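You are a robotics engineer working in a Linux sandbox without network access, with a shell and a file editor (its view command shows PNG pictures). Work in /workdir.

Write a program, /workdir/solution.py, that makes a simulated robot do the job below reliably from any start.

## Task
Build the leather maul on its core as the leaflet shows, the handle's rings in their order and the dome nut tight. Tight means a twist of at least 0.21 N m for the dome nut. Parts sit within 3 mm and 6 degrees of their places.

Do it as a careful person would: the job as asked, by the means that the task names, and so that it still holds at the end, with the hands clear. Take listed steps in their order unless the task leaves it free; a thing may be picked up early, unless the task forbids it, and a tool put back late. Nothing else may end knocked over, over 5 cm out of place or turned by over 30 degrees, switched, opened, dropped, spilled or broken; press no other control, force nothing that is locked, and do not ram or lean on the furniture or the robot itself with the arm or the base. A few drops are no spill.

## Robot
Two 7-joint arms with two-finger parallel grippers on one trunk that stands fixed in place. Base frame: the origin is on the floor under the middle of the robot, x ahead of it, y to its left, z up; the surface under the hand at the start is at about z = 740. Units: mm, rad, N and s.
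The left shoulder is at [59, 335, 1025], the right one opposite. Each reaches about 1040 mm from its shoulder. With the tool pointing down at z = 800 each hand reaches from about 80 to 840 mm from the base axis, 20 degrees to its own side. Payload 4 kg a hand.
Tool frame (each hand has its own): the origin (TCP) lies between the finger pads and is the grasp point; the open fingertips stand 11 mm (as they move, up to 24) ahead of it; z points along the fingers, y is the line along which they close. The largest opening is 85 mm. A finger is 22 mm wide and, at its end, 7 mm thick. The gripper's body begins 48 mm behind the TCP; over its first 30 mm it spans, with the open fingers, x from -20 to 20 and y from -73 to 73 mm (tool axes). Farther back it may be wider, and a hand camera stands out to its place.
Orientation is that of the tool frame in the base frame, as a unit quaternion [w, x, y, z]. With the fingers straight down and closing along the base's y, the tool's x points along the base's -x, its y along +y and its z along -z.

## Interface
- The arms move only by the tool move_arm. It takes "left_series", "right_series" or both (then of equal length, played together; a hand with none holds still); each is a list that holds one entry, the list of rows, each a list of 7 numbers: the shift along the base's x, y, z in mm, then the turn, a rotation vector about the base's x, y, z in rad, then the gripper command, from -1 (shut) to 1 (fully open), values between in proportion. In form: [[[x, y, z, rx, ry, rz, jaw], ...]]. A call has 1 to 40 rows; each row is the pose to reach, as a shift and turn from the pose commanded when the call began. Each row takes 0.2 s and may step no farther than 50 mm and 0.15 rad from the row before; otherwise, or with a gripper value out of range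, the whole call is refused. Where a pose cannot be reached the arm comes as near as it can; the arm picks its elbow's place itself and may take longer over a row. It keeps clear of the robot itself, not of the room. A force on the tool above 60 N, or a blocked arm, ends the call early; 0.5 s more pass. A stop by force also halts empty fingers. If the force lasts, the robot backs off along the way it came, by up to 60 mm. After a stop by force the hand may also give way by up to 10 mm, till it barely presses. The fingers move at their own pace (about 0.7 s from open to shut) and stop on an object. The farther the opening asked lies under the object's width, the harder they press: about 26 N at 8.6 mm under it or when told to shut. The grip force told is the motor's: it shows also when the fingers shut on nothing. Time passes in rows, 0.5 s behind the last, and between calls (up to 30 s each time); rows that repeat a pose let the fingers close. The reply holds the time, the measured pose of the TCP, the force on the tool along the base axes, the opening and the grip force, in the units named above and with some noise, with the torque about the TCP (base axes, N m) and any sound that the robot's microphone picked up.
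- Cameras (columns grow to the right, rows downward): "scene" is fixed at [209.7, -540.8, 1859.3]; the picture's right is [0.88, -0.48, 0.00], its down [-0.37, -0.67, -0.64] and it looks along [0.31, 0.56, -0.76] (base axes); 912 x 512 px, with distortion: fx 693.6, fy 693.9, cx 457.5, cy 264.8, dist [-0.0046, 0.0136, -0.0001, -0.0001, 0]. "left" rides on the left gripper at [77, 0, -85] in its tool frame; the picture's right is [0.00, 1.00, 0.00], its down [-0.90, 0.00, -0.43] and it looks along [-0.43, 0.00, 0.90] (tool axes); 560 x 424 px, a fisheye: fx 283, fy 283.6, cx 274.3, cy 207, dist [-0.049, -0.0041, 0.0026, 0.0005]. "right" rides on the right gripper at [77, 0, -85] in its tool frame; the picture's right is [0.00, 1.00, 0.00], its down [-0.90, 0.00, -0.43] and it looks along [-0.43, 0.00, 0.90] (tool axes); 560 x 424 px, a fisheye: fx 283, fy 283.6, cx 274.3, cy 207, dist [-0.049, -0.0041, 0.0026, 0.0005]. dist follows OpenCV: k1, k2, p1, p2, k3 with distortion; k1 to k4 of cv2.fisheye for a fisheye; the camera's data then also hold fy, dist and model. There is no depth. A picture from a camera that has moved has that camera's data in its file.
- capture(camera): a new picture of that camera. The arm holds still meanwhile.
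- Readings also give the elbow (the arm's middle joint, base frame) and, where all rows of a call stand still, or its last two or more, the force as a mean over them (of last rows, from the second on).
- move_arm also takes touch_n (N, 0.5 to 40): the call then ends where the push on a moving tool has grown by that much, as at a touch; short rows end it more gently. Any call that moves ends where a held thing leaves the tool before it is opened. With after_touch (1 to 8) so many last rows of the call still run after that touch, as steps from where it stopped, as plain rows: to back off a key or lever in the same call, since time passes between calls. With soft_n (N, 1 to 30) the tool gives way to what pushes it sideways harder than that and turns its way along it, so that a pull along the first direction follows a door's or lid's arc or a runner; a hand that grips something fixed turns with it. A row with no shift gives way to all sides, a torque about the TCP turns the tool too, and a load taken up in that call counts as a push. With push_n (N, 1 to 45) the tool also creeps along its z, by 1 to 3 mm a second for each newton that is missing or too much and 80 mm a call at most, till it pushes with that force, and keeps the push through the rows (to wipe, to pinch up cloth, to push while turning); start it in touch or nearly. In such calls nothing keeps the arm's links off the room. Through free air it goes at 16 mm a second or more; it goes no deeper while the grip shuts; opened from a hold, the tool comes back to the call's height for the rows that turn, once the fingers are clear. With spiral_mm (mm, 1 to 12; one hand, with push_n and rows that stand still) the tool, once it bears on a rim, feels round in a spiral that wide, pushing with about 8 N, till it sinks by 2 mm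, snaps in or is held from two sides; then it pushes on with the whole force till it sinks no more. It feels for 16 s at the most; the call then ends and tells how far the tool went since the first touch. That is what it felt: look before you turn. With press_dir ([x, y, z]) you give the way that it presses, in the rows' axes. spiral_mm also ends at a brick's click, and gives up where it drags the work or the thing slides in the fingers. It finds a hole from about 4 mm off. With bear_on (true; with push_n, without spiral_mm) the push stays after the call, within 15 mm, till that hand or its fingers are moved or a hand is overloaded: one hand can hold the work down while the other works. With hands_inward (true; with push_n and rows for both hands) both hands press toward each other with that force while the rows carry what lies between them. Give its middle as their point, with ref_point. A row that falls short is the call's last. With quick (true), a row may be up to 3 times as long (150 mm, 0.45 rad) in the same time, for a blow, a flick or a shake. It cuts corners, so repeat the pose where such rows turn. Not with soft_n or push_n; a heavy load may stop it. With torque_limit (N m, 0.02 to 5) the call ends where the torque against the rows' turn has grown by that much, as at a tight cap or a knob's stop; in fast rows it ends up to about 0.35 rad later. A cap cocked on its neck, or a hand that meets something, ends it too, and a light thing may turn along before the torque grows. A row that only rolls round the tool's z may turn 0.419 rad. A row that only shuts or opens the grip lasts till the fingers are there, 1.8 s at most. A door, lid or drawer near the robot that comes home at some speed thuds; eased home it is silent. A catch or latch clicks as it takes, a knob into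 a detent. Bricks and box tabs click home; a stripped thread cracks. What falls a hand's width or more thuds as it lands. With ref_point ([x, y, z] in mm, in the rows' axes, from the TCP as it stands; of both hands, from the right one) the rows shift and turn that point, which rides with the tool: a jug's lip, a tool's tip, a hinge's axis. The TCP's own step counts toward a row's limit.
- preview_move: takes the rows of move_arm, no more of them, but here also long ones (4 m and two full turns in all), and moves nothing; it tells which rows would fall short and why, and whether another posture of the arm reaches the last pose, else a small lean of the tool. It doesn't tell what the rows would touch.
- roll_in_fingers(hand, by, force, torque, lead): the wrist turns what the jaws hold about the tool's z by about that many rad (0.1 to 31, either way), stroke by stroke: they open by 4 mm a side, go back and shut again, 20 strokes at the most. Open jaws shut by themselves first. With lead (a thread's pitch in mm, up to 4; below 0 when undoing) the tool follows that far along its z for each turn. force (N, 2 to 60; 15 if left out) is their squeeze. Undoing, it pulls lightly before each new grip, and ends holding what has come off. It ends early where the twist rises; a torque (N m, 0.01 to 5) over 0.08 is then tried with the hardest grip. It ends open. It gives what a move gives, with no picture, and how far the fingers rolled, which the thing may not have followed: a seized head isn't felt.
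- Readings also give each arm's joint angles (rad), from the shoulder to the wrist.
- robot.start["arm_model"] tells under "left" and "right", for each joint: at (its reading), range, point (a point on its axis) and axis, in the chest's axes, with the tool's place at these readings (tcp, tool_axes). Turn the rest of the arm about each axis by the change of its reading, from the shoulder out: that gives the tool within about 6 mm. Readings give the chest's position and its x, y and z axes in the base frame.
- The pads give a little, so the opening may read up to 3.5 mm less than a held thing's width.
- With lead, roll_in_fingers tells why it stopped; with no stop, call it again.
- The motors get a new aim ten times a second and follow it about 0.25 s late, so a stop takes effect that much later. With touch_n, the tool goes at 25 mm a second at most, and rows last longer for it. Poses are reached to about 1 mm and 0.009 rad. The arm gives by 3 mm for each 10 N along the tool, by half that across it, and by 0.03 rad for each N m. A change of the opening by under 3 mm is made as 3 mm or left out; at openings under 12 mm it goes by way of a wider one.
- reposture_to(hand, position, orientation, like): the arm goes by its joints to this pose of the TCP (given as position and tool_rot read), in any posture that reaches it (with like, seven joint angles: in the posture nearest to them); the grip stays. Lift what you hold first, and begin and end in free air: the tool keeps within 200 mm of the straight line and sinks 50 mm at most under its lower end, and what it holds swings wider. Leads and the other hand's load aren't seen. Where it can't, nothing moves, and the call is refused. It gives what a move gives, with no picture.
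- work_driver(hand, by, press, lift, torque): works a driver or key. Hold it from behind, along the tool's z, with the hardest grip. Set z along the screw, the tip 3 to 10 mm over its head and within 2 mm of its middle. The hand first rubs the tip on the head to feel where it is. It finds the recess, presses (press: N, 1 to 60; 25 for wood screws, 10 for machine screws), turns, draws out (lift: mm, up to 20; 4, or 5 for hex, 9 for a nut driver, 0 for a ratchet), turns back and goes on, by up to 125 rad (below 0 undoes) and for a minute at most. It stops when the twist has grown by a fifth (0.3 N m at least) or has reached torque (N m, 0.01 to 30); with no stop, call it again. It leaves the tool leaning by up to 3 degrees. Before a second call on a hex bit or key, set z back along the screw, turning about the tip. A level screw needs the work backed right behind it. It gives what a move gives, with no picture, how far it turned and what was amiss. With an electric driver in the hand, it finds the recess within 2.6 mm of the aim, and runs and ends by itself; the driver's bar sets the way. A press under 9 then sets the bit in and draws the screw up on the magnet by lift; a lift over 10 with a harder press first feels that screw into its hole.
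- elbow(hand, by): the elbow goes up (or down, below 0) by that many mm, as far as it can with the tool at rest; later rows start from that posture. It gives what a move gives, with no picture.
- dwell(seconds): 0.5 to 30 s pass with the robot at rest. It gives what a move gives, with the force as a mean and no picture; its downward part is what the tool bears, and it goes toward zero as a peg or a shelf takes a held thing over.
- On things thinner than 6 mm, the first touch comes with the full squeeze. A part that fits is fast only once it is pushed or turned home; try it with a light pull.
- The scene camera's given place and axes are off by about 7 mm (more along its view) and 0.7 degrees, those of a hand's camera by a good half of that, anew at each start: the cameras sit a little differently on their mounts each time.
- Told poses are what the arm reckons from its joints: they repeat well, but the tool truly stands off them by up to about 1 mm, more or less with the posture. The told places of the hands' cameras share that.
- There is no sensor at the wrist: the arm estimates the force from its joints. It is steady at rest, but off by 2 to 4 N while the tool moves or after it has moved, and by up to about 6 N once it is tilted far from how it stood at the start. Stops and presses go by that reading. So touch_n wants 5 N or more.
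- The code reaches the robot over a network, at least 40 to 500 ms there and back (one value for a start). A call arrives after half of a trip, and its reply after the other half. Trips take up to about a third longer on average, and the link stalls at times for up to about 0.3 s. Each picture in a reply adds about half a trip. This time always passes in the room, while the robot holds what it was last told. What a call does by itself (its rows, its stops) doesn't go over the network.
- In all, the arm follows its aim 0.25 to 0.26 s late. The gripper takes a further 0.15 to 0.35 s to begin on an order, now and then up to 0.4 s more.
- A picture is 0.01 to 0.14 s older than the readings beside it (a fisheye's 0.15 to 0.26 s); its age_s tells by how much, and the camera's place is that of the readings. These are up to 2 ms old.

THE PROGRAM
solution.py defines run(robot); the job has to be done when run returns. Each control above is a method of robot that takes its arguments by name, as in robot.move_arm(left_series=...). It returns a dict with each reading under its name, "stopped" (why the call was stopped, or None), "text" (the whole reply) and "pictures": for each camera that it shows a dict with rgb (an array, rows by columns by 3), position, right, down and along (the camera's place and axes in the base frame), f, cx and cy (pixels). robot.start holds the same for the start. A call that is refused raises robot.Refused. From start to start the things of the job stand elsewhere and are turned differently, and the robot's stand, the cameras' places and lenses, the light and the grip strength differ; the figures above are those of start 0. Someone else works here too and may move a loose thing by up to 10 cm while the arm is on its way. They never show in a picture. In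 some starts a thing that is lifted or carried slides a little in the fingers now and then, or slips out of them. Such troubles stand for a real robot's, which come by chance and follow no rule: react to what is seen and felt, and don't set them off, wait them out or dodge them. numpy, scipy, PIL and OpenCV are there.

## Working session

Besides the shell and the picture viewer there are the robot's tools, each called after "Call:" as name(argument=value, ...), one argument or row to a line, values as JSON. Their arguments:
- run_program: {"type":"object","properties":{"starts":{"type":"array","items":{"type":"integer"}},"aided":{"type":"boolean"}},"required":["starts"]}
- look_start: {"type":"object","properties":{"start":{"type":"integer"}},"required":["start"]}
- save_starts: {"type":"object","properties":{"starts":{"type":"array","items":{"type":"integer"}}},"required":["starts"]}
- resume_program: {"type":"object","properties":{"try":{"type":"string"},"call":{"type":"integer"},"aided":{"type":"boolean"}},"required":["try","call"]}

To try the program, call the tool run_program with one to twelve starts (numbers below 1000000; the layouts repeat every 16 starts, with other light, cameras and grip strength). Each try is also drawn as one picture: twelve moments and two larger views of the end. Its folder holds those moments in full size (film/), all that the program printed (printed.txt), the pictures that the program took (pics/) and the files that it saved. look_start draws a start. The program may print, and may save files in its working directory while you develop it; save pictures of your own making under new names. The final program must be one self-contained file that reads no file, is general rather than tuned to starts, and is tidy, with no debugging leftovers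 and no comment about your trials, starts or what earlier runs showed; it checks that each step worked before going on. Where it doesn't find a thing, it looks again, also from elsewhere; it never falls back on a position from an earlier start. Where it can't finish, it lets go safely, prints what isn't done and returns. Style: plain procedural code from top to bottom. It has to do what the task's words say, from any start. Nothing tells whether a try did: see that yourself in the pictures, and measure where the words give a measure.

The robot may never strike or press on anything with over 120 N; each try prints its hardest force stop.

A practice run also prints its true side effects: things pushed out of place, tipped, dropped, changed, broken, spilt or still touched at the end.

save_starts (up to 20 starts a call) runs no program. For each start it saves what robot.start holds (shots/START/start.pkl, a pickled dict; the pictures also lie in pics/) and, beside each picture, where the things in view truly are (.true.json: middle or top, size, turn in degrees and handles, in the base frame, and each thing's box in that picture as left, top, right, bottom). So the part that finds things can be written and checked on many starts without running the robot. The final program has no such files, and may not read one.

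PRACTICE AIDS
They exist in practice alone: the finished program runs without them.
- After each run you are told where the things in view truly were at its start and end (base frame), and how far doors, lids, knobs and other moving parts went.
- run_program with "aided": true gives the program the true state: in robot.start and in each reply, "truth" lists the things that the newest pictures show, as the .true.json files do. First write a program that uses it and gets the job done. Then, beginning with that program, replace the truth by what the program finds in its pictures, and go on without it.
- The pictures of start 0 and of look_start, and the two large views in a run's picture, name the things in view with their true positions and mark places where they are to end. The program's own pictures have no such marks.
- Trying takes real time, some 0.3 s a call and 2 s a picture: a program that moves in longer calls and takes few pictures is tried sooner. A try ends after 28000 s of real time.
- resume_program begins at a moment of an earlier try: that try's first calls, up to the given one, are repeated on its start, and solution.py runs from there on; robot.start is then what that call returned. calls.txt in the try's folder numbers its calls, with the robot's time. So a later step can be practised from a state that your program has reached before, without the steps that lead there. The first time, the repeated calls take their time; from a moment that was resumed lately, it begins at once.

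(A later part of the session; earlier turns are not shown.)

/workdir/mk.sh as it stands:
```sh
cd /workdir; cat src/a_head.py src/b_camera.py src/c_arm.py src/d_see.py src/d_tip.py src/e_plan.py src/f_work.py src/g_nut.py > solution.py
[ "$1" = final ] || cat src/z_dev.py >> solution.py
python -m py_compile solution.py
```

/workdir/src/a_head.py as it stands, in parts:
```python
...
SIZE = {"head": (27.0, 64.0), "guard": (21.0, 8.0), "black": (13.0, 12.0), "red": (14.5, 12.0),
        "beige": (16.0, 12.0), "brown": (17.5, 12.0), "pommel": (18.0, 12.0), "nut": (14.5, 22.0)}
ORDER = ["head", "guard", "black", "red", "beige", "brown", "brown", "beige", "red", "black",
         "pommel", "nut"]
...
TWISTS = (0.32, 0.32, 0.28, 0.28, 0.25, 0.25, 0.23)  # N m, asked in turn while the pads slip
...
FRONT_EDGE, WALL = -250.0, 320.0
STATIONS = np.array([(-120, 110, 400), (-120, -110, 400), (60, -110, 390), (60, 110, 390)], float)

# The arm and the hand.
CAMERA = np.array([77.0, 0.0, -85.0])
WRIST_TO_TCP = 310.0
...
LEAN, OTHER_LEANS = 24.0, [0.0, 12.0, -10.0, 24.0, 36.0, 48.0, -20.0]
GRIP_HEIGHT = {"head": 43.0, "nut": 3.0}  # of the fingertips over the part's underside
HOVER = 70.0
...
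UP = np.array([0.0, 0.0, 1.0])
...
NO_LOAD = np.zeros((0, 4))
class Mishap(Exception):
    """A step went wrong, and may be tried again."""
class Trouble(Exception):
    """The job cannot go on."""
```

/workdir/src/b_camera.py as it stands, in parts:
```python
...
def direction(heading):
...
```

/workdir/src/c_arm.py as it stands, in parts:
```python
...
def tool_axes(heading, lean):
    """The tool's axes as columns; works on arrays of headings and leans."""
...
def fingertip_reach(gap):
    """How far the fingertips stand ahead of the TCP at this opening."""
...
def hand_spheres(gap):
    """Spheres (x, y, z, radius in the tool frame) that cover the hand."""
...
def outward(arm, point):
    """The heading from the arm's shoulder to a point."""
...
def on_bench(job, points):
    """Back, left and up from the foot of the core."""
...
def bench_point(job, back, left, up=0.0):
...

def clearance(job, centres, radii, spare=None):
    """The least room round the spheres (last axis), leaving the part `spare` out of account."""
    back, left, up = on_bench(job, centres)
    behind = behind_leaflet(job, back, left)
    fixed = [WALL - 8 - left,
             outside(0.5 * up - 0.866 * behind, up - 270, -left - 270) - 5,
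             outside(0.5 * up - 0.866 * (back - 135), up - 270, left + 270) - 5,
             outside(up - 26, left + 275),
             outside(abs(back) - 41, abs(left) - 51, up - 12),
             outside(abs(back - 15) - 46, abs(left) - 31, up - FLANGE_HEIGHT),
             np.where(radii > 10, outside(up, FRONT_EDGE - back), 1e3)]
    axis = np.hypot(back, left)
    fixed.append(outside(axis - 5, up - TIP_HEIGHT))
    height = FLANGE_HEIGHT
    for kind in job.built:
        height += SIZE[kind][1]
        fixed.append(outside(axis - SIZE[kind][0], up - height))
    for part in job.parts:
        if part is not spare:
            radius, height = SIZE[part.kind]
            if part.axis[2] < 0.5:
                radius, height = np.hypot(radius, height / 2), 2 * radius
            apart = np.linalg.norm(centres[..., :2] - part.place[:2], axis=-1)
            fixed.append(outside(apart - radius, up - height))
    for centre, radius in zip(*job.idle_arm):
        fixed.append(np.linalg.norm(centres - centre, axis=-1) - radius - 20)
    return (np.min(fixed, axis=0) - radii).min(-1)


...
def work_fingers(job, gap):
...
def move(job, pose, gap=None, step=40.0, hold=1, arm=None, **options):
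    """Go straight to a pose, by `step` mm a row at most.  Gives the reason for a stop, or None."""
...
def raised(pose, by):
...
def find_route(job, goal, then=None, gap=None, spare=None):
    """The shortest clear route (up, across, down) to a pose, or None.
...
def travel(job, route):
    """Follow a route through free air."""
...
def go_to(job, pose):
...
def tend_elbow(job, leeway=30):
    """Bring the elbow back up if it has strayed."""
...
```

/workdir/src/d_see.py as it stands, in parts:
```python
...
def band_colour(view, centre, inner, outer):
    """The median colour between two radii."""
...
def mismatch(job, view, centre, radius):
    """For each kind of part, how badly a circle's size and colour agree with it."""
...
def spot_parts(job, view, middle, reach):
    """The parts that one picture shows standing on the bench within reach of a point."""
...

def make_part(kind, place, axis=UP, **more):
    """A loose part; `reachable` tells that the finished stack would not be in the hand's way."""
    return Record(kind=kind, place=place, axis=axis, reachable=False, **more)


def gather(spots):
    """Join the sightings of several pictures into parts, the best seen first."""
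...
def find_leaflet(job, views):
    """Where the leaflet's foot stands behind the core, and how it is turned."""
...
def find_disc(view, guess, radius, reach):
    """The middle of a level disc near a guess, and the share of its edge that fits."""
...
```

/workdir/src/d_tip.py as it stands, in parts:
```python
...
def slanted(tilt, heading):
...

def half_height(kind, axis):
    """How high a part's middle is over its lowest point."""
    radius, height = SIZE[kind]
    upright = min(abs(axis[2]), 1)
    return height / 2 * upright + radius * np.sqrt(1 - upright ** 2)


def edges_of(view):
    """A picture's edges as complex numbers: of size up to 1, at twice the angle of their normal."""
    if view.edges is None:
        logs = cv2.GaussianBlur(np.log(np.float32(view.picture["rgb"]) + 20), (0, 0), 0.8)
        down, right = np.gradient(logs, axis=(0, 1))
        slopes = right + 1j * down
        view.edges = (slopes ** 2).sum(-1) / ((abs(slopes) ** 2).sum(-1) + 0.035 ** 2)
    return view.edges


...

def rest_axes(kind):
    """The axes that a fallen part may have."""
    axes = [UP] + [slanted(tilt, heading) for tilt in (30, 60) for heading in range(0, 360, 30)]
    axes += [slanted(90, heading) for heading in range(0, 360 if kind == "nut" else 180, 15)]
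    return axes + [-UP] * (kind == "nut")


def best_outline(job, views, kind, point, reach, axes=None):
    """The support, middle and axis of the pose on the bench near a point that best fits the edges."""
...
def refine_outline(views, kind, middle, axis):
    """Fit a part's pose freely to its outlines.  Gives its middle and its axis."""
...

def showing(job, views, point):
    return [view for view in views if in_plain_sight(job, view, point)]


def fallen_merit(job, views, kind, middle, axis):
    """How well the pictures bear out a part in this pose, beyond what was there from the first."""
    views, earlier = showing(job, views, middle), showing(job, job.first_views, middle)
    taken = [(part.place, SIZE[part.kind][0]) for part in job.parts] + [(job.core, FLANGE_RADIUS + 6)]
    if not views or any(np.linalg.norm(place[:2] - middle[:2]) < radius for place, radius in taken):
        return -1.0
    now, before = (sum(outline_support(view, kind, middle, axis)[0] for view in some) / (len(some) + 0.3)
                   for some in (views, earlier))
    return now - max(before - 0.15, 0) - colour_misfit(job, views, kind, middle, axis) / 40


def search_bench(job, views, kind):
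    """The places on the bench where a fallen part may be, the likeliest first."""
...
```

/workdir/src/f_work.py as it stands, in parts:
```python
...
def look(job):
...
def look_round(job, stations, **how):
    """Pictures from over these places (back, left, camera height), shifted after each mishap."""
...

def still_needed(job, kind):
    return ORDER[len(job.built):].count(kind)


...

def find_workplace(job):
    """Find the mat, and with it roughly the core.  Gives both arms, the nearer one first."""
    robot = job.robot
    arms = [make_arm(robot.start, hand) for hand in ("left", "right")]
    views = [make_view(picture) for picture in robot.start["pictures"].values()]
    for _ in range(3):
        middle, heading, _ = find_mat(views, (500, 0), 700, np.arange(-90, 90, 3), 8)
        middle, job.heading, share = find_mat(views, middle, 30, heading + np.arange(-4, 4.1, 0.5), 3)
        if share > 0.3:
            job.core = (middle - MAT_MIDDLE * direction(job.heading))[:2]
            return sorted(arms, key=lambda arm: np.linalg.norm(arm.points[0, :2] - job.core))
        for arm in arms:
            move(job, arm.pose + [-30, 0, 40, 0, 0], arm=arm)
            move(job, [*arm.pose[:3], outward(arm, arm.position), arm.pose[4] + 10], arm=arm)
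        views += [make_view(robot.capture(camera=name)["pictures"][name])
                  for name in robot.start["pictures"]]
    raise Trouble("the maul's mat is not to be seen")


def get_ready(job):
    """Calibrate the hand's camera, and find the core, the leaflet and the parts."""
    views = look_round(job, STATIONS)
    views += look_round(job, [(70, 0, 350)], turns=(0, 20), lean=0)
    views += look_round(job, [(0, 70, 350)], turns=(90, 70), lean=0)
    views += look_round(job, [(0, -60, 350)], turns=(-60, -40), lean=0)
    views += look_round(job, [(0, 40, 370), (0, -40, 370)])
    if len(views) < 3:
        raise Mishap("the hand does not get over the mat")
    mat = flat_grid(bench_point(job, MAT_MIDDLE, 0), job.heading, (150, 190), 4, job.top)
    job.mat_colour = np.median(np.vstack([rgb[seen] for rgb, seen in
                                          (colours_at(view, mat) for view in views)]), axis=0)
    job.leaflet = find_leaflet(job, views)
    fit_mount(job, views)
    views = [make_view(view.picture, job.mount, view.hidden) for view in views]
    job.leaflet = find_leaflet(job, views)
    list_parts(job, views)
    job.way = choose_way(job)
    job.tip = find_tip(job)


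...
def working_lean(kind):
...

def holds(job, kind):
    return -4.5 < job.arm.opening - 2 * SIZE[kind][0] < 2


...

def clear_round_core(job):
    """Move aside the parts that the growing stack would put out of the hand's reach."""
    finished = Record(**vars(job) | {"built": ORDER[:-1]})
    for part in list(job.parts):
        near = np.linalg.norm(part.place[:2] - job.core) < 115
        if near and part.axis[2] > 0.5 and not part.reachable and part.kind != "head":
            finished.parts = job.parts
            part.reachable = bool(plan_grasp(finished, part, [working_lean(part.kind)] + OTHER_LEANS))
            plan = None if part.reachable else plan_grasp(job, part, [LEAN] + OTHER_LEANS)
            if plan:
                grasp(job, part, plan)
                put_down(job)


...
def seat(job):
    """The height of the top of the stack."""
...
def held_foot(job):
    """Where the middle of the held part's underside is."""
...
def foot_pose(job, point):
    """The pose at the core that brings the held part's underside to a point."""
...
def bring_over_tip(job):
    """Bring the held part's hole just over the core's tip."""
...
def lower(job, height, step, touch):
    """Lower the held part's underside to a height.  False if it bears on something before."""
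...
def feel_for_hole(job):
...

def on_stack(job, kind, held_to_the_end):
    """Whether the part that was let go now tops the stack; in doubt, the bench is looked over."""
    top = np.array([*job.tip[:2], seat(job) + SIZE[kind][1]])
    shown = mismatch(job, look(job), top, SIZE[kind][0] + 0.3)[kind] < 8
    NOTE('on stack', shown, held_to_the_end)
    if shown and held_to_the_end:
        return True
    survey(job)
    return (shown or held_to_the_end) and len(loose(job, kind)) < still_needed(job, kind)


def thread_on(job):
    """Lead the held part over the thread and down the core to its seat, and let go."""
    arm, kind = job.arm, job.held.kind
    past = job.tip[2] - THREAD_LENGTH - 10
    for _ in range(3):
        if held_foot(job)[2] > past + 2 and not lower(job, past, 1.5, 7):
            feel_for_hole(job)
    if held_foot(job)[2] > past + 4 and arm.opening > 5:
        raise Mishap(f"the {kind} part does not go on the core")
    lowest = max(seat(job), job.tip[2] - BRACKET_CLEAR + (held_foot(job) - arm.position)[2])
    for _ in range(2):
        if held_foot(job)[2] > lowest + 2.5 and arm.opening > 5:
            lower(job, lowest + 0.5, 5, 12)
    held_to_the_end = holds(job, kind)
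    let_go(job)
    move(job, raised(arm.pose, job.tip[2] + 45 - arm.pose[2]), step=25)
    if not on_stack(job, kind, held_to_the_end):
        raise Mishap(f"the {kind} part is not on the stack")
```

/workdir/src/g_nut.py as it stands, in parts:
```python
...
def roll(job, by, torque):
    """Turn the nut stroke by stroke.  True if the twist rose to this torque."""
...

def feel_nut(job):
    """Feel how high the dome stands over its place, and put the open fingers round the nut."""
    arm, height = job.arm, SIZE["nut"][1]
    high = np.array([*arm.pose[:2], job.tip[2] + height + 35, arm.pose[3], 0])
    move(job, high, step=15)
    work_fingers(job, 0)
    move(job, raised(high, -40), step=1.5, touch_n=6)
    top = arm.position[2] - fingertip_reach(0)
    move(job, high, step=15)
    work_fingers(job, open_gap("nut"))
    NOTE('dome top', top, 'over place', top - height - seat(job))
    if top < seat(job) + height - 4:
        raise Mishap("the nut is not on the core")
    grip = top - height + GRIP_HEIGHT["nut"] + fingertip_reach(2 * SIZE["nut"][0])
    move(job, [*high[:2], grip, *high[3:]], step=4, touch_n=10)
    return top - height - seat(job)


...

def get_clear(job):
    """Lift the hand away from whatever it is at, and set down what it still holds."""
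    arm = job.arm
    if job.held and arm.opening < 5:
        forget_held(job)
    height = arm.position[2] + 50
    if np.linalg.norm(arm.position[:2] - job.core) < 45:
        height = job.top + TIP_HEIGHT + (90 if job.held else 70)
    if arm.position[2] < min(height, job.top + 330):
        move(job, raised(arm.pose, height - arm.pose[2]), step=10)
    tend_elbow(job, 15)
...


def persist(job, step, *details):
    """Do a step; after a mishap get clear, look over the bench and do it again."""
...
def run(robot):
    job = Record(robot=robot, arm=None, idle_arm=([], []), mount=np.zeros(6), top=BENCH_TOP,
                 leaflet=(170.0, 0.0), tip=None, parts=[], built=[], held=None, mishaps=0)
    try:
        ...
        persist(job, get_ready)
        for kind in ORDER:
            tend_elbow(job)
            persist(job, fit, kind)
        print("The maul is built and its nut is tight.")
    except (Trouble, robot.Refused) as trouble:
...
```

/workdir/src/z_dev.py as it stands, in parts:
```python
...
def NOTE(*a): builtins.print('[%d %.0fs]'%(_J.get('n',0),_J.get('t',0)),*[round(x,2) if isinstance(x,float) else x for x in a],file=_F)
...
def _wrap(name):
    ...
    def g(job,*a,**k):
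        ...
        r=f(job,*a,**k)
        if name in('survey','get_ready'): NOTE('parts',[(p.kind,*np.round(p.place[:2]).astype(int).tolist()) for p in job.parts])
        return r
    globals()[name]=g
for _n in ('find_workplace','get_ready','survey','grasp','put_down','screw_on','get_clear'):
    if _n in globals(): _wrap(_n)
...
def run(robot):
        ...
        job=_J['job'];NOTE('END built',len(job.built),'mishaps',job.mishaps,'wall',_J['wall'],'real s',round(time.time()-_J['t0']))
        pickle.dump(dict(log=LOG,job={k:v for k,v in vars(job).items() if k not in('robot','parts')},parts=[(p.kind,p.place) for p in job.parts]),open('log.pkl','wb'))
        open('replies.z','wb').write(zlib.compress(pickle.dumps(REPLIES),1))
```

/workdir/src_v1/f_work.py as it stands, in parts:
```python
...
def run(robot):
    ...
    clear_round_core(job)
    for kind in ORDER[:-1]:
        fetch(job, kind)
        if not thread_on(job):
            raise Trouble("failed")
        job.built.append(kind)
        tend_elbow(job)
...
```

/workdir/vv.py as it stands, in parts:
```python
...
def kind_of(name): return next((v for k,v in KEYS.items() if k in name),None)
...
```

```bash
cd /workdir && cp -r src src_v2 && python - <<'E'
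def sub(path, *pairs):
    s=open(path).read()
    for a,b in pairs:
        assert s.count(a)==1,(path,a,s.count(a))
        s=s.replace(a,b)
    open(path,'w').write(s)
sub('src/d_see.py',('''def make_part(kind, place, axis=UP, **more):
    """A loose part; `reachable` tells that the finished stack would not be in the hand's way."""
    return Record(kind=kind, place=place, axis=axis, reachable=False, **more)
''','''def make_part(kind, place, axis=UP, rise=0.0, fallen=False, **more):
    """A loose part.  It lies `rise` over the bench, and is `fallen` unless it stands in the open;
    `reachable` tells that the finished stack would not be in the hand's way to it."""
    return Record(kind=kind, place=place, axis=axis, rise=rise, fallen=fallen, reachable=False, **more)
'''))
sub('src/c_arm.py',('''            if part.axis[2] < 0.5:
                radius, height = np.hypot(radius, height / 2), 2 * radius
''','''            if part.fallen:
                radius, height = np.hypot(radius, height / 2), part.rise + 2 * half_height(part)
'''),('''def clearance(''','''def half_height(kind, axis):
    """How high a part's middle is over its lowest point."""
    radius, height = SIZE[kind]
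    upright = min(abs(axis[2]), 1)
    return height / 2 * upright + radius * np.sqrt(1 - upright ** 2)


def clearance('''),('''radius, height = np.hypot(radius, height / 2), part.rise + 2 * half_height(part)
''','''radius = np.hypot(radius, height / 2)
                height = part.rise + 2 * half_height(part.kind, part.axis)
'''))
s=open('src/d_tip.py').read()
i=s.index('def half_height');j=s.index('def edges_of');s=s[:i]+s[j:]
s=s.replace('''def rest_axes(kind):
    """The axes that a fallen part may have."""
    axes = [UP] + [slanted(tilt, heading) for tilt in (30, 60) for heading in range(0, 360, 30)]
    axes += [slanted(90, heading) for heading in range(0, 360 if kind == "nut" else 180, 15)]
    return axes + [-UP] * (kind == "nut")
''','''def lying_axes(kind):
    return [slanted(90, heading) for heading in range(0, 360 if kind == "nut" else 180, 15)]


def rest_axes(kind):
    """The axes that a fallen part may have."""
    leaning = [slanted(tilt, heading) for tilt in (30, 60) for heading in range(0, 360, 30)]
    return [UP] + leaning + lying_axes(kind) + [-UP] * (kind == "nut")
''')
s=s.replace('''def fallen_merit(''','''def stands_upright(job, views, part):
    """Whether a part that was seen as a circle is not in truth lying on its side."""
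    views = showing(job, views, part.place)
    return bool(views) and (best_outline(job, views, part.kind, part.place, 5, [UP])[0] >
                            best_outline(job, views, part.kind, part.place, 15, lying_axes(part.kind))[0])


def fallen_merit(''')
open('src/d_tip.py','w').write(s)
E
cat > src/e_plan.py <<'E'


# ---------------------------------------------------------------- planning a grasp

def is_level(part):
    return abs(part.axis[2]) > 0.96


def grip_on(part, heading, lean):
    """How a part sits when it is taken with this heading and lean: its middle and axis in the
    tool frame, its width between the pads, and the opening with which to come to it."""
    radius, height = SIZE[part.kind]
    axes = tool_axes(heading, lean)
    by_its_faces = abs(part.axis @ axes[:, 1]) > 0.7
    width = height if by_its_faces else 2 * radius
    axis = part.axis @ axes * ([0, 1, 0] if by_its_faces else [1, 0, 1])
    middle = np.array([0, 0, fingertip_reach(width) - radius / 2])
    if part.axis[2] > 0.96:
        # The pads' lower corners close just behind the part's widest place.
        side = -1 if lean < 0 else 1
        ahead = side * np.interp(abs(lean), [0, LEAN, 50], [11, 3.5, 3])
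        over = height / 2 - GRIP_HEIGHT.get(part.kind, 1.0)
        middle = [-11 * side, 0, fingertip_reach(width)] + (ahead * direction(heading) + over * UP) @ axes
    return Record(kind=part.kind, lean=lean, middle=middle, axis=axis / np.linalg.norm(axis),
                  width=width, gap=width + FINGER_PLAY)


def rest_pose(job, grip, part, heading):
    """The pose in which the gripped part, or else the fingertips, just touch down at a part's place."""
    axes = tool_axes(heading, grip.lean)
    middle = axes @ grip.middle
    under_part = half_height(grip.kind, axes @ grip.axis) - middle[2]
    under_fingers = abs(axes[2]) @ [11, 0, fingertip_reach(grip.width)] + 1
    height = job.top + part.rise + max(under_part, under_fingers)
    return np.array([*(part.place - middle)[:2], height, heading, grip.lean])


def hand_room(job, poses, gap, spare=None):
    """The least room round the hand on the last stretch down to each of the poses."""
    hand = hand_spheres(gap)
    centres = poses[:, None, :3] + hand[:, :3] @ tool_axes(poses[:, 3], poses[:, 4]).transpose(0, 2, 1)
    return np.min([clearance(job, centres + up * UP, hand[:, 3], spare)
                   for up in np.linspace(0, HOVER, 7)], axis=0)


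def plan_reach(job, poses, part, gap):
    """The best of these poses at a part, and the route to the hover over it; or None."""
    arm = job.arm
    room = hand_room(job, poses, gap, part)
    wrists = poses[:, :3] - WRIST_TO_TCP * tool_axes(poses[:, 3], poses[:, 4])[..., 2]
    span = np.linalg.norm(wrists - arm.points[1], axis=1)
    stretch = np.maximum(abs(span - 560) - 100, 0)
    liked = outward(arm, part.place) + 20 + 50 * np.sin(2 * job.mishaps)
    merit = np.minimum(room, 14) - abs(poses[:, 3] - liked) / 20 - stretch / 8
    for index in np.argsort(-merit):
        if room[index] > 2 and 365 < span[index] < 735:
            route = find_route(job, raised(poses[index], HOVER), poses[index], gap, part)
            if route is not None:
                return poses[index], route
    return None


def headings_at(job, part, turn=0):
    """The headings with which to take a part: any if it is level, else `turn` off its axis."""
    way = outward(job.arm, part.place)
    if is_level(part):
        return way + np.arange(-160, 161, 10)
    along = np.degrees(np.arctan2(part.axis[1], part.axis[0])) + turn
    return way + (along + np.array([0, 180, -10, 170, 10, 190]) - way + 180) % 360 - 180


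def plan_grasp(job, part, leans, turn=0, suits=lambda grip: True):
    """A grasp with the first of these leans that allows one, or None."""
    for lean in leans:
        grips = {heading: grip_on(part, heading, lean) for heading in headings_at(job, part, turn)}
        poses = [rest_pose(job, grip, part, heading) for heading, grip in grips.items() if suits(grip)]
        plan = poses and plan_reach(job, np.array(poses), part, max(grip.gap for grip in grips.values()))
        if plan:
            return plan
    return None


def righting_lean(grip):
    """The lean in which a fallen part is set down the right way up, or None if there is none.

    A nut that lies on its dome gets as far as its side."""
    leans = np.arange(-35, 56, 5.0)
    upward = tool_axes(0, np.r_[leans, grip.lean])[:, 2] @ grip.axis
    if grip.kind != "nut":
        upward = abs(upward)
    radius, height = SIZE[grip.kind]
    enough = 0.7 if height < radius else -0.3 if upward[-1] < -0.7 else 0.92
    return leans[upward[:-1].argmax()] if upward[:-1].max() > enough else None


def plan_rescue(job, part):
    """A grasp of a fallen part that lets the wrist stand it up; failing that, any grasp; or None."""
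    leans = OTHER_LEANS if part.axis[2] > 0.7 else RIGHTING_LEANS
    return (plan_grasp(job, part, leans, suits=lambda grip: righting_lean(grip) is not None)
            or plan_grasp(job, part, OTHER_LEANS)
            or plan_grasp(job, part, OTHER_LEANS, turn=90))


def go_and_look(job, point, height, turns=(20, 50, -10, 80, -40, 110, -70), lean=LEAN):
    """Bring the camera over a point, with the first of these turns that can be had."""
    for turn in turns:
        heading = outward(job.arm, point) + turn
        camera = np.array([*point[:2], job.top + height])
        route = find_route(job, np.array([*camera - tool_axes(heading, lean) @ CAMERA, heading, lean]))
        if route is not None:
            travel(job, route)
            return True
    return False
E
python - <<'E'
import os
os.chdir('/workdir')
def sub(path, *pairs):
    s=open(path).read()
    for a,b in pairs:
        assert s.count(a)==1,(path,a,s.count(a))
        s=s.replace(a,b)
    open(path,'w').write(s)
def cut(path,a,b,new):
    s=open(path).read();i=s.index(a);j=s.index(b,i) if b else len(s);open(path,'w').write(s[:i]+new+s[j:])
sub('src/a_head.py',('GRIP_HEIGHT =','RIGHTING_LEANS = [-20.0, -10.0, -30.0, 0.0, 40.0, 50.0, 30.0, 10.0]\nFINGER_PLAY = 16.0  # by how much the fingers open wider than a part\nGRIP_HEIGHT ='))
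cut('src/f_work.py','def still_needed','def find_workplace','''def look_closely(job, point):
    """A picture from over a point, as near as the hand can get; or None."""
    return look(job) if go_and_look(job, point, 230) or go_and_look(job, point, 340) else None


def loose(job, kind):
    return [part for part in job.parts if part.kind == kind]


def missing(job, kind):
    return len(loose(job, kind)) < ORDER[len(job.built):].count(kind)


def list_parts(job, views):
    """Note the standing parts that the pictures show, as many of each kind as there should be."""
    spots = [spot for view in views for spot in spot_parts(job, view, bench_point(job, 0, 0), 290)]
    job.parts = []
    for part in gather(spots):
        if missing(job, part.kind) and stands_upright(job, views, part):
            job.parts.append(part)


def inspect(job, kind, point, views):
    """Look at a place from three sides, and note the part if it has fallen there."""
    close = [look_closely(job, point + 45 * direction(job.way + 120 * side)) for side in range(3)]
    close = showing(job, [view for view in close if view], point)
    if not close:
        return
    _, middle, axis = best_outline(job, close, kind, point, 15)
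    middle, axis = refine_outline(close + showing(job, views, point), kind, middle, axis)
    NOTE('inspect', kind, middle, axis, len(close), fallen_merit(job, close, kind, middle, axis))
    if fallen_merit(job, close, kind, middle, axis) > 0.35:
        if kind == "nut" and abs(axis[2]) > 0.8:
            axis = axis * np.sign(axis[2]) * (-1 if shows_bore(close, middle) else 1)
        rise = middle[2] - half_height(kind, axis) - job.top
        job.parts.append(make_part(kind, middle, axis, rise * (rise > 8), fallen=True))


def survey(job):
    """Look over the bench for the parts, standing or fallen."""
    job.arm.gap = 85.0
    views = look_round(job, STATIONS)
    list_parts(job, views)
    for kind in SIZE:
        for point in search_bench(job, views, kind)[:3] if missing(job, kind) else []:
            if missing(job, kind):
                inspect(job, kind, point, views)


''')
sub('src/f_work.py',('''    job.leaflet = find_leaflet(job, views)
    list_parts(job, views)
''','''    job.first_views, job.leaflet = views, find_leaflet(job, views)
    list_parts(job, views)
'''))
cut('src/f_work.py','def holds(job','def clear_round_core','''def holds(job, grip):
    return -4.5 < job.arm.opening - grip.width < 2


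def check_hold(job):
    if not holds(job, job.held):
        raise Mishap(f"the {job.held.kind} part has slipped")


def forget_held(job):
    job.arm.load, job.held = NO_LOAD, None


def let_go(job):
    work_fingers(job, max(job.held.gap, job.arm.opening + 8))
    forget_held(job)


def sight_part(job, part, view):
    """Note where a close picture shows a standing part, and any newcomer beside it."""
    there = False
    for spot in spot_parts(job, view, part.place, 80) if view else []:
        if spot.kind == part.kind and np.linalg.norm((spot.place - part.place)[:2]) < 10:
            part.place, there = spot.place, True
        elif spot.fit > 0.6 and all(np.linalg.norm((spot.place - other.place)[:2]) > 15
                                    for other in job.parts):
            job.parts.append(make_part(spot.kind, spot.place))
    if not there:
        raise Mishap(f"the {part.kind} part is not where it was")
    if part.kind == "nut" and shows_bore([view], part.place - 4 * UP):
        part.axis, part.fallen = -UP, True
        raise Mishap("the nut lies on its dome")


def hover_over(job, part, plan):
    """Bring the open fingers over a part, and make sure of its place."""
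    pose, route = plan
    if part.fallen:
        travel(job, route)
    elif pose[4] >= 0:
        travel(job, route)
        sight_part(job, part, look(job))
    else:  # leaning back, the hand hides the part from its camera
        sight_part(job, part, look_closely(job, part.place))
        go_to(job, raised(pose, HOVER))


def grasp(job, part, plan):
    """Pick a part up to the hover height."""
    arm, (heading, lean) = job.arm, plan[0][3:]
    grip = grip_on(part, heading, lean)
    arm.gap = grip.gap
    hover_over(job, part, plan)
    pose = rest_pose(job, grip, part, heading)
    if hand_room(job, pose[None], arm.gap, part)[0] < 0:
        raise Mishap(f"there is no room for the fingers round the {part.kind} part")
    move(job, raised(pose, HOVER - 15), step=15)
    move(job, pose, step=5, touch_n=10)
    if arm.position[2] > pose[2] + (8 if part.fallen else 3):
        raise Mishap(f"the fingers did not get down round the {part.kind} part")
    work_fingers(job, 0)
    if not holds(job, grip):
        work_fingers(job, max(grip.gap, arm.opening + 8))
        raise Mishap(f"the fingers missed the {part.kind} part")
    middle = np.array([*part.place[:2], job.top + part.rise + half_height(part.kind, part.axis)])
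    grip.middle = (middle - arm.position) @ arm.rotation * [1, 0, 1]
    radius, height = SIZE[part.kind]
    arm.load = np.array([[*grip.middle + along * height * grip.axis, radius + 3]
                         for along in (-0.3, 0, 0.3)])
    job.parts, job.held = [other for other in job.parts if other is not part], grip
    move(job, raised(pose, HOVER), step=15)
    check_hold(job)


def free_place(job, lean):
    """Where to set the held part down so that the hand can take it again as it needs to."""
    grip = Record(**vars(job.held) | {"lean": lean})
    places = np.array([bench_point(job, back, left) for back in range(-180, 120, 30)
                       for left in range(-180, 181, 30) if np.hypot(back, left) > 115])
    room = [min([np.linalg.norm((place - part.place)[:2]) for part in job.parts] + [90])
            for place in places]
    reach = np.linalg.norm((places - job.arm.points[0])[:, :2], axis=1)
    way = np.linalg.norm((places - job.arm.position)[:, :2], axis=1)
    for index in np.argsort(abs(reach - 560) / 5 + way / 20 - room)[:20]:
        part = make_part(grip.kind, places[index])
        poses = [rest_pose(job, grip, part, heading) for heading in headings_at(job, part)]
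        plan = plan_reach(job, np.array(poses), part, grip.gap)
        if plan and plan_grasp(job, part, [working_lean(grip.kind)]):
            return part, plan
    raise Mishap("there is no free place on the mat")


def put_down(job, lean=None):
    """Set the held part on a free place of the mat."""
    part, (pose, route) = free_place(job, job.held.lean if lean is None else lean)
    travel(job, route)
    move(job, raised(pose, 25), step=10, touch_n=10)
    move(job, raised(pose, -1), step=3, touch_n=7)
    still_held = job.arm.opening > 5
    let_go(job)
    move(job, raised(pose, HOVER), step=15)
    if not still_held:
        raise Mishap(f"the {part.kind} part has slipped")
    part.reachable = True
    job.parts.append(part)


def rescue_fallen(job):
    """Bring the parts that have fallen back to the open mat, and stand them up."""
    for _ in range(4):
        plans = ((part, plan_rescue(job, part)) for part in job.parts if part.fallen)
        part, plan = next(((part, plan) for part, plan in plans if plan), (None, None))
        if not plan:
            return
        grasp(job, part, plan)
        put_down(job, righting_lean(job.held))
        survey(job)


def pick_up(job, kind):
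    for leans in ([working_lean(kind)], OTHER_LEANS):
        for part in loose(job, kind):
            plan = not part.fallen and plan_grasp(job, part, leans)
            if plan:
                return grasp(job, part, plan)
    raise Mishap(f"the {kind} part is " + ("out of reach" if loose(job, kind) else "not to be seen"))


def fetch(job, kind):
    """Get a part of this kind into the hand, with the lean that its fitting needs."""
    for _ in range(3):
        pick_up(job, kind)
        if job.held.lean == working_lean(kind):
            return
        put_down(job)
    raise Mishap(f"the {kind} part cannot be taken the right way")


''')
sub('src/f_work.py',('near and part.axis[2] > 0.5 and not part.reachable and','near and not (part.fallen or part.reachable) and'))
cut('src/f_work.py','def on_stack','def thread_on','''def tops_stack(job, kind):
    """Whether a look from the side shows a part of this kind in the next place on the stack."""
    top = np.array([*job.tip[:2], seat(job) + SIZE[kind][1]])
    for side in (180, 60, 300):
        if go_and_look(job, top + 130 * direction(job.way + side + 40 * job.mishaps), 390):
            view = look(job)
            centre, fit = find_disc(view, top, SIZE[kind][0], 8)
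            misfit = mismatch(job, view, centre, SIZE[kind][0] + 0.3)[kind]
            NOTE('on stack', side, centre - top, fit, misfit)
            if fit > 0.3 and np.linalg.norm(centre - top) < 3.5 and misfit < 16:
                return True
    return False


''')
sub('src/f_work.py',('''    held_to_the_end = holds(job, kind)
''','''    job.led_down = holds(job, job.held)
'''),('''    if not on_stack(job, kind, held_to_the_end):
        raise Mishap(f"the {kind} part is not on the stack")''','''    if not tops_stack(job, kind):
        raise Mishap(f"the {kind} part is not to be seen on the stack")'''))
cut('src/g_nut.py','def feel_nut','def get_clear','''def nut_on_tip(job):
    """Whether a look from over the core shows brass where its tip should be."""
    if not go_and_look(job, job.tip, 390):
        return False
    return mismatch(job, look(job), job.tip + 8 * UP, SIZE["nut"][0])["nut"] < 25


def feel_nut(job):
    """Feel how high the dome stands over its place, and put the open fingers round the nut."""
    arm, (radius, height) = job.arm, SIZE["nut"]
    high = np.array([*arm.pose[:2], job.tip[2] + height + 35, arm.pose[3], 0])
    move(job, high, step=15)
    work_fingers(job, 0)
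    move(job, raised(high, -40), step=1.5, touch_n=6)
    top = arm.position[2] - fingertip_reach(0)
    move(job, high, step=15)
    work_fingers(job, 2 * radius + FINGER_PLAY)
    NOTE('dome top', top, 'over place', top - height - seat(job))
    if top < seat(job) + height - 4:
        raise Mishap("the nut is not on the core")
    grip = top - height + GRIP_HEIGHT["nut"] + fingertip_reach(2 * radius)
    move(job, [*high[:2], grip, *high[3:]], step=4, touch_n=10)
    return top - height - seat(job)


def set_on_thread(job):
    """Set the held nut on the thread."""
    if abs(job.held.middle[0]) > 4:
        raise Mishap("the nut sits askew in the fingers")
    lower(job, job.tip[2] - 12, 1, 6)
    if held_foot(job)[2] > job.tip[2] - 2.5:
        feel_for_hole(job)
    check_hold(job)
    if np.linalg.norm((held_foot(job) - job.tip)[:2]) > 3:
        raise Mishap("the nut does not go on the thread")
    forget_held(job)


def screw_down(job):
    """Run the nut down to the pommel and tighten it."""
    for _ in range(3):
        for _ in range(4):
            if roll(job, 12, 0.1):
                break
        if feel_nut(job) < 2.5:
            break
    else:
        raise Trouble("the nut does not run down to the pommel")
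    if not any(roll(job, 1, twist) for twist in TWISTS):
        raise Trouble("the nut is on, but the pads slip before it is tight")


# ---------------------------------------------------------------- the whole job

def bring_to_core(job, kind):
    job.led_down = False
    clear_round_core(job)
    fetch(job, kind)
    bring_over_tip(job)


def fit_part(job, kind):
    """Fit a part, unless it is gone from the bench because it is on the stack already."""
    rescue_fallen(job)
    if not (missing(job, kind) and (job.led_down or tops_stack(job, kind))):
        bring_to_core(job, kind)
        thread_on(job)
    job.built.append(kind)
    job.led_down = False


def fit_nut(job):
    rescue_fallen(job)
    if missing(job, "nut") and nut_on_tip(job):
        go_to(job, np.array([*job.tip + 60 * UP, job.way, 0]))
        feel_nut(job)
    else:
        bring_to_core(job, "nut")
        set_on_thread(job)
    screw_down(job)
    job.built.append("nut")


''')
sub('src/g_nut.py',('''        for kind in ORDER:
            tend_elbow(job)
            persist(job, fit, kind)
''','''        for kind in ORDER[:-1]:
            persist(job, fit_part, kind)
            tend_elbow(job)
        persist(job, fit_nut)
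'''),('held=None, mishaps=0)','held=None, led_down=False,\n                 mishaps=0)'))
sub('src/d_tip.py',('def showing(','''def shows_bore(views, middle):
    """Whether the nut shows its bore, dark in the middle of its face, and not its dome."""
    top = middle + SIZE["nut"][1] / 2 * UP
    shades = [band_colour(view, top, 0, 3.5).sum() / band_colour(view, top, 7, 12).sum() for view in views]
    NOTE('bore', shades)
    return np.median(shades) < 0.6


def showing('''))
sub('src/z_dev.py',("'screw_on'","'screw_down'"),("not in('robot','parts')","not in('robot','parts','first_views')"))
E
sh mk.sh; python chk.py
```

```text
undefined set()
unused {'_'}
```

```bash
cd /workdir && python - <<'E'
def sub(path, *pairs):
    s=open(path).read()
    for a,b in pairs:
        assert s.count(a)==1,(path,a,s.count(a))
        s=s.replace(a,b)
    open(path,'w').write(s)
sub('src/a_head.py',('''(60, 110, 390)], float)
''','''(60, 110, 390)], float)
OUTPOSTS = np.array([(-30, 190, 380), (140, 0, 380), (-30, -200, 380), (-170, 0, 400)], float)
'''))
sub('src/f_work.py',('''    list_parts(job, views)
    for kind in SIZE:
''','''    list_parts(job, views)
    if any(missing(job, kind) for kind in SIZE):
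        views += look_round(job, OUTPOSTS)
        list_parts(job, views)
    for kind in SIZE:
'''))
sub('src/z_dev.py',("(p.kind,*np.round(p.place[:2]).astype(int).tolist()) for p in job.parts])","(p.kind,*np.round(p.place[:2]).astype(int).tolist()) for p in job.parts if p.fallen or name=='get_ready'],'missing',[k for k in SIZE if missing(job,k)])"))
E
cat > exp/e7.py <<'E'
_bring=bring_over_tip;_dropped=set();_R={}
def bring_over_tip(job):
    rng=_R.setdefault('r',np.random.default_rng(int(job.mat_colour.sum()*100)))
    key=len(job.built);kind=job.held.kind
    if key in _dropped or (rng.random()<0.35 and kind!='nut'):
        _dropped.add(key);return _bring(job)
    _dropped.add(key)
    goal=foot_pose(job, job.tip + 14 * UP - 60 * direction(job.way));route=find_route(job,goal)
    if route is None: return _bring(job)
    pts=np.vstack([job.arm.pose,route]);run=np.r_[0,np.cumsum(np.linalg.norm(np.diff(pts[:,:3],axis=0),axis=1)+1e-6)]
    at=rng.uniform(0,1.1)*run[-1];pose=np.array([np.interp(at,run,c) for c in pts.T]);pose[4]=np.clip(pose[4]+rng.choice([-1,1])*rng.uniform(5,45),-25,55)
    r=find_route(job,pose)
    if r is None: return _bring(job)
    travel(job,r);let_go(job);job.robot.dwell(seconds=3);look(job)
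    NOTE('DROPPED',kind,'from',np.array(on_bench(job,pose[:3])),'tilt',pose[4]-working_lean(kind))
    _R['note']=kind
    raise Mishap('dropped')
_survey=survey
def survey(job):
    n=len(LOG);_survey(job);T={}
    for e in LOG[n:]:
        for t in e['truth'] or []:
            if kind_of(t['name']): T[(t['name'],*np.round(np.array(t['centre'])/8))]=t
    for t in T.values():
        b=np.array(on_bench(job,np.array(t['centre'])));k=kind_of(t['name'])
        if np.hypot(*b[:2])>8 and (3<t['tilt']<177 or (k=='nut' and t['tilt']>90) or t['foot_top_z'][0]>742 or np.hypot(*b[:2])<80 or k==_R.get('note')): NOTE('TRUE',k,b,'tilt',t['tilt'],'yaw',t['yaw'])
def screw_down(job):
    work_fingers(job,45)
    move(job,raised(job.arm.pose,60));NOTE('nut on tip',nut_on_tip(job))
E
sh exp.sh e7
```

```text
(no output)
```

Call:
run_program(
  starts=[16,17,18,19],
  aided=true,
)

```text
start 16: the program crashed; ended at 233 s after 109 calls; force stops 0; side effects: none; picture: runs/021_start16/film.png
truly, at the start (base frame, mm): nylon maul head middle [826.0, 240.0, 772.0], turned -132.0 degrees; brass guard middle [546.0, 33.0, 744.0], turned 29.0 degrees; black leather ring middle [675.0, -24.0, 746.0], turned -68.0 degrees; red leather ring middle [508.0, 134.0, 746.0], turned 125.0 degrees; beige leather ring middle [420.0, 353.0, 746.0], turned -65.0 degrees; brown leather ring middle [521.0, 207.0, 746.0], turned -165.0 degrees; brown leather ring middle [792.0, 157.0, 746.0], turned 58.0 degrees; beige leather ring middle [536.0, 370.0, 746.0], turned 82.0 degrees; red leather ring middle [428.0, 40.0, 746.0], turned 102.0 degrees; black leather ring middle [732.0, 200.0, 746.0], turned 27.0 degrees; steel pommel middle [711.0, 117.0, 746.0], turned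 -19.0 degrees; dome nut middle [623.0, 44.0, 751.0], turned 148.0 degrees; brass k type middle [488.0, -120.0, 751.0], turned -90.0 degrees; brass i type middle [488.0, -175.0, 751.0], turned -90.0 degrees; brass r type middle [568.0, -120.0, 751.0], turned -90.0 degrees; end stop middle [488.0, -268.0, 747.0], turned -90.0 degrees
truly, at the end (base frame, mm): nylon maul head middle [638.0, 169.0, 806.0], turned -140.0 degrees; red leather ring middle [554.0, 147.0, 746.0], turned -172.0 degrees; beige leather ring middle [420.0, 353.0, 746.0], turned -65.0 degrees; brown leather ring middle [521.0, 207.0, 746.0], turned -165.0 degrees; brown leather ring middle [792.0, 157.0, 746.0], turned 58.0 degrees; beige leather ring middle [536.0, 370.0, 746.0], turned 82.0 degrees; red leather ring middle [428.0, 40.0, 746.0], turned 102.0 degrees; black leather ring middle [732.0, 200.0, 746.0], turned 27.0 degrees; steel pommel middle [711.0, 117.0, 746.0], turned -19.0 degrees; dome nut middle [623.0, 44.0, 751.0], turned 148.0 degrees; maul leaflet middle [1007.0, 152.0, 873.0], turned -95.0 degrees
Traceback (most recent call last):
  File "solution.py", line 1581, in run
    try: _run(Spy(robot))
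         ~~~~^^^^^^^^^^^^
  File "solution.py", line 1522, in run
    persist(job, fit_part, kind)
    ~~~~~~~^^^^^^^^^^^^^^^^^^^^^
  File "solution.py", line 1492, in persist
    survey(job)
    ~~~~~~^^^^^
  File "solution.py", line 1618, in survey
    if kind_of(t['name']): T[(t['name'],*np.round(np.array(t['centre'])/8))]=t
       ^^^^^^^
NameError: name 'kind_of' is not defined. Did you mean: 'tint_of'?

start 17: the program crashed; ended at 165 s after 78 calls; force stops 0; side effects: none; picture: runs/021_start17/film.png
truly, at the start (base frame, mm): nylon maul head middle [442.0, 355.0, 772.0], turned -150.0 degrees; brass guard middle [479.0, 22.0, 744.0], turned -149.0 degrees; black leather ring middle [607.0, 48.0, 746.0], turned -8.0 degrees; red leather ring middle [490.0, 244.0, 746.0], turned 132.0 degrees; beige leather ring middle [663.0, 286.0, 746.0], turned 143.0 degrees; brown leather ring middle [429.0, -66.0, 746.0], turned -43.0 degrees; brown leather ring middle [519.0, 297.0, 746.0], turned -91.0 degrees; beige leather ring middle [480.0, 85.0, 746.0], turned 12.0 degrees; red leather ring middle [412.0, 237.0, 746.0], turned 141.0 degrees; black leather ring middle [692.0, 10.0, 746.0], turned -158.0 degrees; steel pommel middle [717.0, 158.0, 746.0], turned 64.0 degrees; dome nut middle [557.0, 21.0, 751.0], turned 100.0 degrees; brass k type middle [438.0, -120.0, 751.0], turned -90.0 degrees; brass i type middle [438.0, -175.0, 751.0], turned -90.0 degrees; brass r type middle [518.0, -120.0, 751.0], turned -90.0 degrees; brass w type middle [598.0, -120.0, 751.0], turned -90.0 degrees
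truly, at the end (base frame, mm): nylon maul head middle [588.0, 170.0, 806.0], turned 109.0 degrees; brass guard middle [511.0, 86.0, 744.0], turned -151.0 degrees; black leather ring middle [607.0, 48.0, 746.0], turned -8.0 degrees; red leather ring middle [490.0, 244.0, 746.0], turned 132.0 degrees; beige leather ring middle [663.0, 286.0, 746.0], turned 143.0 degrees; brown leather ring middle [429.0, -66.0, 746.0], turned -43.0 degrees; brown leather ring middle [519.0, 297.0, 746.0], turned -91.0 degrees; beige leather ring middle [450.0, 72.0, 746.0], turned 6.0 degrees; red leather ring middle [412.0, 237.0, 746.0], turned 141.0 degrees; black leather ring middle [692.0, 10.0, 746.0], turned -158.0 degrees; steel pommel middle [717.0, 158.0, 746.0], turned 64.0 degrees; dome nut middle [557.0, 21.0, 751.0], turned 100.0 degrees; maul leaflet middle [925.0, 232.0, 873.0], turned -92.0 degrees; collar middle [403.0, -628.0, 748.0], turned 110.0 degrees
Traceback (most recent call last):
  File "solution.py", line 1581, in run
    try: _run(Spy(robot))
         ~~~~^^^^^^^^^^^^
  File "solution.py", line 1522, in run
    persist(job, fit_part, kind)
    ~~~~~~~^^^^^^^^^^^^^^^^^^^^^
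  File "solution.py", line 1492, in persist
    survey(job)
    ~~~~~~^^^^^
  File "solution.py", line 1618, in survey
    if kind_of(t['name']): T[(t['name'],*np.round(np.array(t['centre'])/8))]=t
       ^^^^^^^
NameError: name 'kind_of' is not defined. Did you mean: 'tint_of'?

start 18: the program crashed; ended at 168 s after 76 calls; force stops 0; side effects: none; picture: runs/021_start18/film.png
truly, at the start (base frame, mm): nylon maul head middle [682.0, 266.0, 772.0], turned -89.0 degrees; brass guard middle [431.0, 115.0, 744.0], turned 24.0 degrees; black leather ring middle [725.0, 94.0, 746.0], turned -56.0 degrees; red leather ring middle [464.0, 429.0, 746.0], turned -82.0 degrees; beige leather ring middle [626.0, 33.0, 746.0], turned -52.0 degrees; brown leather ring middle [431.0, 34.0, 746.0], turned -157.0 degrees; brown leather ring middle [489.0, 339.0, 746.0], turned -96.0 degrees; beige leather ring middle [457.0, 191.0, 746.0], turned 24.0 degrees; red leather ring middle [398.0, 179.0, 746.0], turned 158.0 degrees; black leather ring middle [540.0, 125.0, 746.0], turned -137.0 degrees; steel pommel middle [663.0, 121.0, 746.0], turned -154.0 degrees; dome nut middle [656.0, 190.0, 751.0], turned -37.0 degrees; brass k type middle [438.0, -70.0, 751.0], turned -90.0 degrees; brass i type middle [438.0, -125.0, 751.0], turned -90.0 degrees; brass r type middle [518.0, -70.0, 751.0], turned -90.0 degrees; brass w type middle [598.0, -70.0, 751.0], turned -90.0 degrees
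truly, at the end (base frame, mm): nylon maul head middle [733.0, 208.0, 767.0], turned -140.0 degrees; brass guard middle [431.0, 115.0, 744.0], turned 24.0 degrees; black leather ring middle [725.0, 94.0, 746.0], turned -56.0 degrees; red leather ring middle [464.0, 429.0, 746.0], turned -82.0 degrees; beige leather ring middle [626.0, 33.0, 746.0], turned -52.0 degrees; brown leather ring middle [431.0, 34.0, 746.0], turned -157.0 degrees; brown leather ring middle [489.0, 339.0, 746.0], turned -96.0 degrees; black leather ring middle [540.0, 125.0, 746.0], turned -137.0 degrees; steel pommel middle [663.0, 121.0, 746.0], turned -154.0 degrees; dome nut middle [655.0, 189.0, 751.0], turned -39.0 degrees; maul leaflet middle [930.0, 243.0, 873.0], turned -103.0 degrees; brass w type middle [598.0, -70.0, 751.0], turned -90.0 degrees; brass r type middle [518.0, -70.0, 751.0], turned -90.0 degrees; brass k type middle [438.0, -70.0, 751.0], turned -90.0 degrees; brass i type middle [438.0, -125.0, 751.0], turned -90.0 degrees; type leaflet middle [817.0, -260.0, 873.0], turned -90.0 degrees
Traceback (most recent call last):
  File "solution.py", line 1581, in run
    try: _run(Spy(robot))
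         ~~~~^^^^^^^^^^^^
  File "solution.py", line 1522, in run
    persist(job, fit_part, kind)
    ~~~~~~~^^^^^^^^^^^^^^^^^^^^^
  File "solution.py", line 1492, in persist
    survey(job)
    ~~~~~~^^^^^
  File "solution.py", line 1618, in survey
    if kind_of(t['name']): T[(t['name'],*np.round(np.array(t['centre'])/8))]=t
       ^^^^^^^
NameError: name 'kind_of' is not defined. Did you mean: 'tint_of'?

start 19: the program crashed; ended at 161 s after 77 calls; force stops 0; side effects: maul head on the floor; picture: runs/021_start19/film.png
truly, at the start (base frame, mm): nylon maul head middle [515.0, 231.0, 772.0], turned 27.0 degrees; brass guard middle [674.0, 262.0, 744.0], turned -113.0 degrees; black leather ring middle [649.0, 140.0, 746.0], turned 130.0 degrees; red leather ring middle [493.0, 304.0, 746.0], turned -107.0 degrees; beige leather ring middle [750.0, 216.0, 746.0], turned -121.0 degrees; brown leather ring middle [600.0, 212.0, 746.0], turned 32.0 degrees; brown leather ring middle [750.0, 352.0, 746.0], turned 165.0 degrees; beige leather ring middle [482.0, 509.0, 746.0], turned 151.0 degrees; red leather ring middle [400.0, 562.0, 746.0], turned 158.0 degrees; black leather ring middle [432.0, 248.0, 746.0], turned 74.0 degrees; steel pommel middle [448.0, 420.0, 746.0], turned 66.0 degrees; dome nut middle [407.0, 108.0, 751.0], turned -129.0 degrees; brass k type middle [438.0, 30.0, 751.0], turned -90.0 degrees; brass r type middle [518.0, 30.0, 751.0], turned -90.0 degrees; brass i type middle [438.0, -25.0, 751.0], turned -90.0 degrees; brass w type middle [598.0, 30.0, 751.0], turned -90.0 degrees
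truly, at the end (base frame, mm): nylon maul head middle [386.0, 79.0, 27.0], turned -88.0 degrees; brass guard middle [674.0, 262.0, 744.0], turned -113.0 degrees; black leather ring middle [649.0, 140.0, 746.0], turned 130.0 degrees; red leather ring middle [493.0, 304.0, 746.0], turned -107.0 degrees; beige leather ring middle [750.0, 216.0, 746.0], turned -121.0 degrees; brown leather ring middle [600.0, 212.0, 746.0], turned 32.0 degrees; brown leather ring middle [750.0, 352.0, 746.0], turned 165.0 degrees; beige leather ring middle [482.0, 509.0, 746.0], turned 151.0 degrees; red leather ring middle [400.0, 562.0, 746.0], turned 158.0 degrees; black leather ring middle [432.0, 248.0, 746.0], turned 74.0 degrees; steel pommel middle [448.0, 420.0, 746.0], turned 66.0 degrees; dome nut middle [407.0, 108.0, 751.0], turned -129.0 degrees; brass i type middle [438.0, -25.0, 751.0], turned -90.0 degrees; end stop middle [438.0, -118.0, 747.0], turned -90.0 degrees; brass k type middle [438.0, 30.0, 751.0], turned -90.0 degrees; thumb nut middle [438.0, -210.0, 748.0], turned -90.0 degrees
Traceback (most recent call last):
  File "solution.py", line 1581, in run
    try: _run(Spy(robot))
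         ~~~~^^^^^^^^^^^^
  File "solution.py", line 1522, in run
    persist(job, fit_part, kind)
    ~~~~~~~^^^^^^^^^^^^^^^^^^^^^
  File "solution.py", line 1492, in persist
    survey(job)
    ~~~~~~^^^^^
  File "solution.py", line 1618, in survey
    if kind_of(t['name']): T[(t['name'],*np.round(np.array(t['centre'])/8))]=t
       ^^^^^^^
NameError: name 'kind_of' is not defined. Did you mean: 'tint_of'?
```

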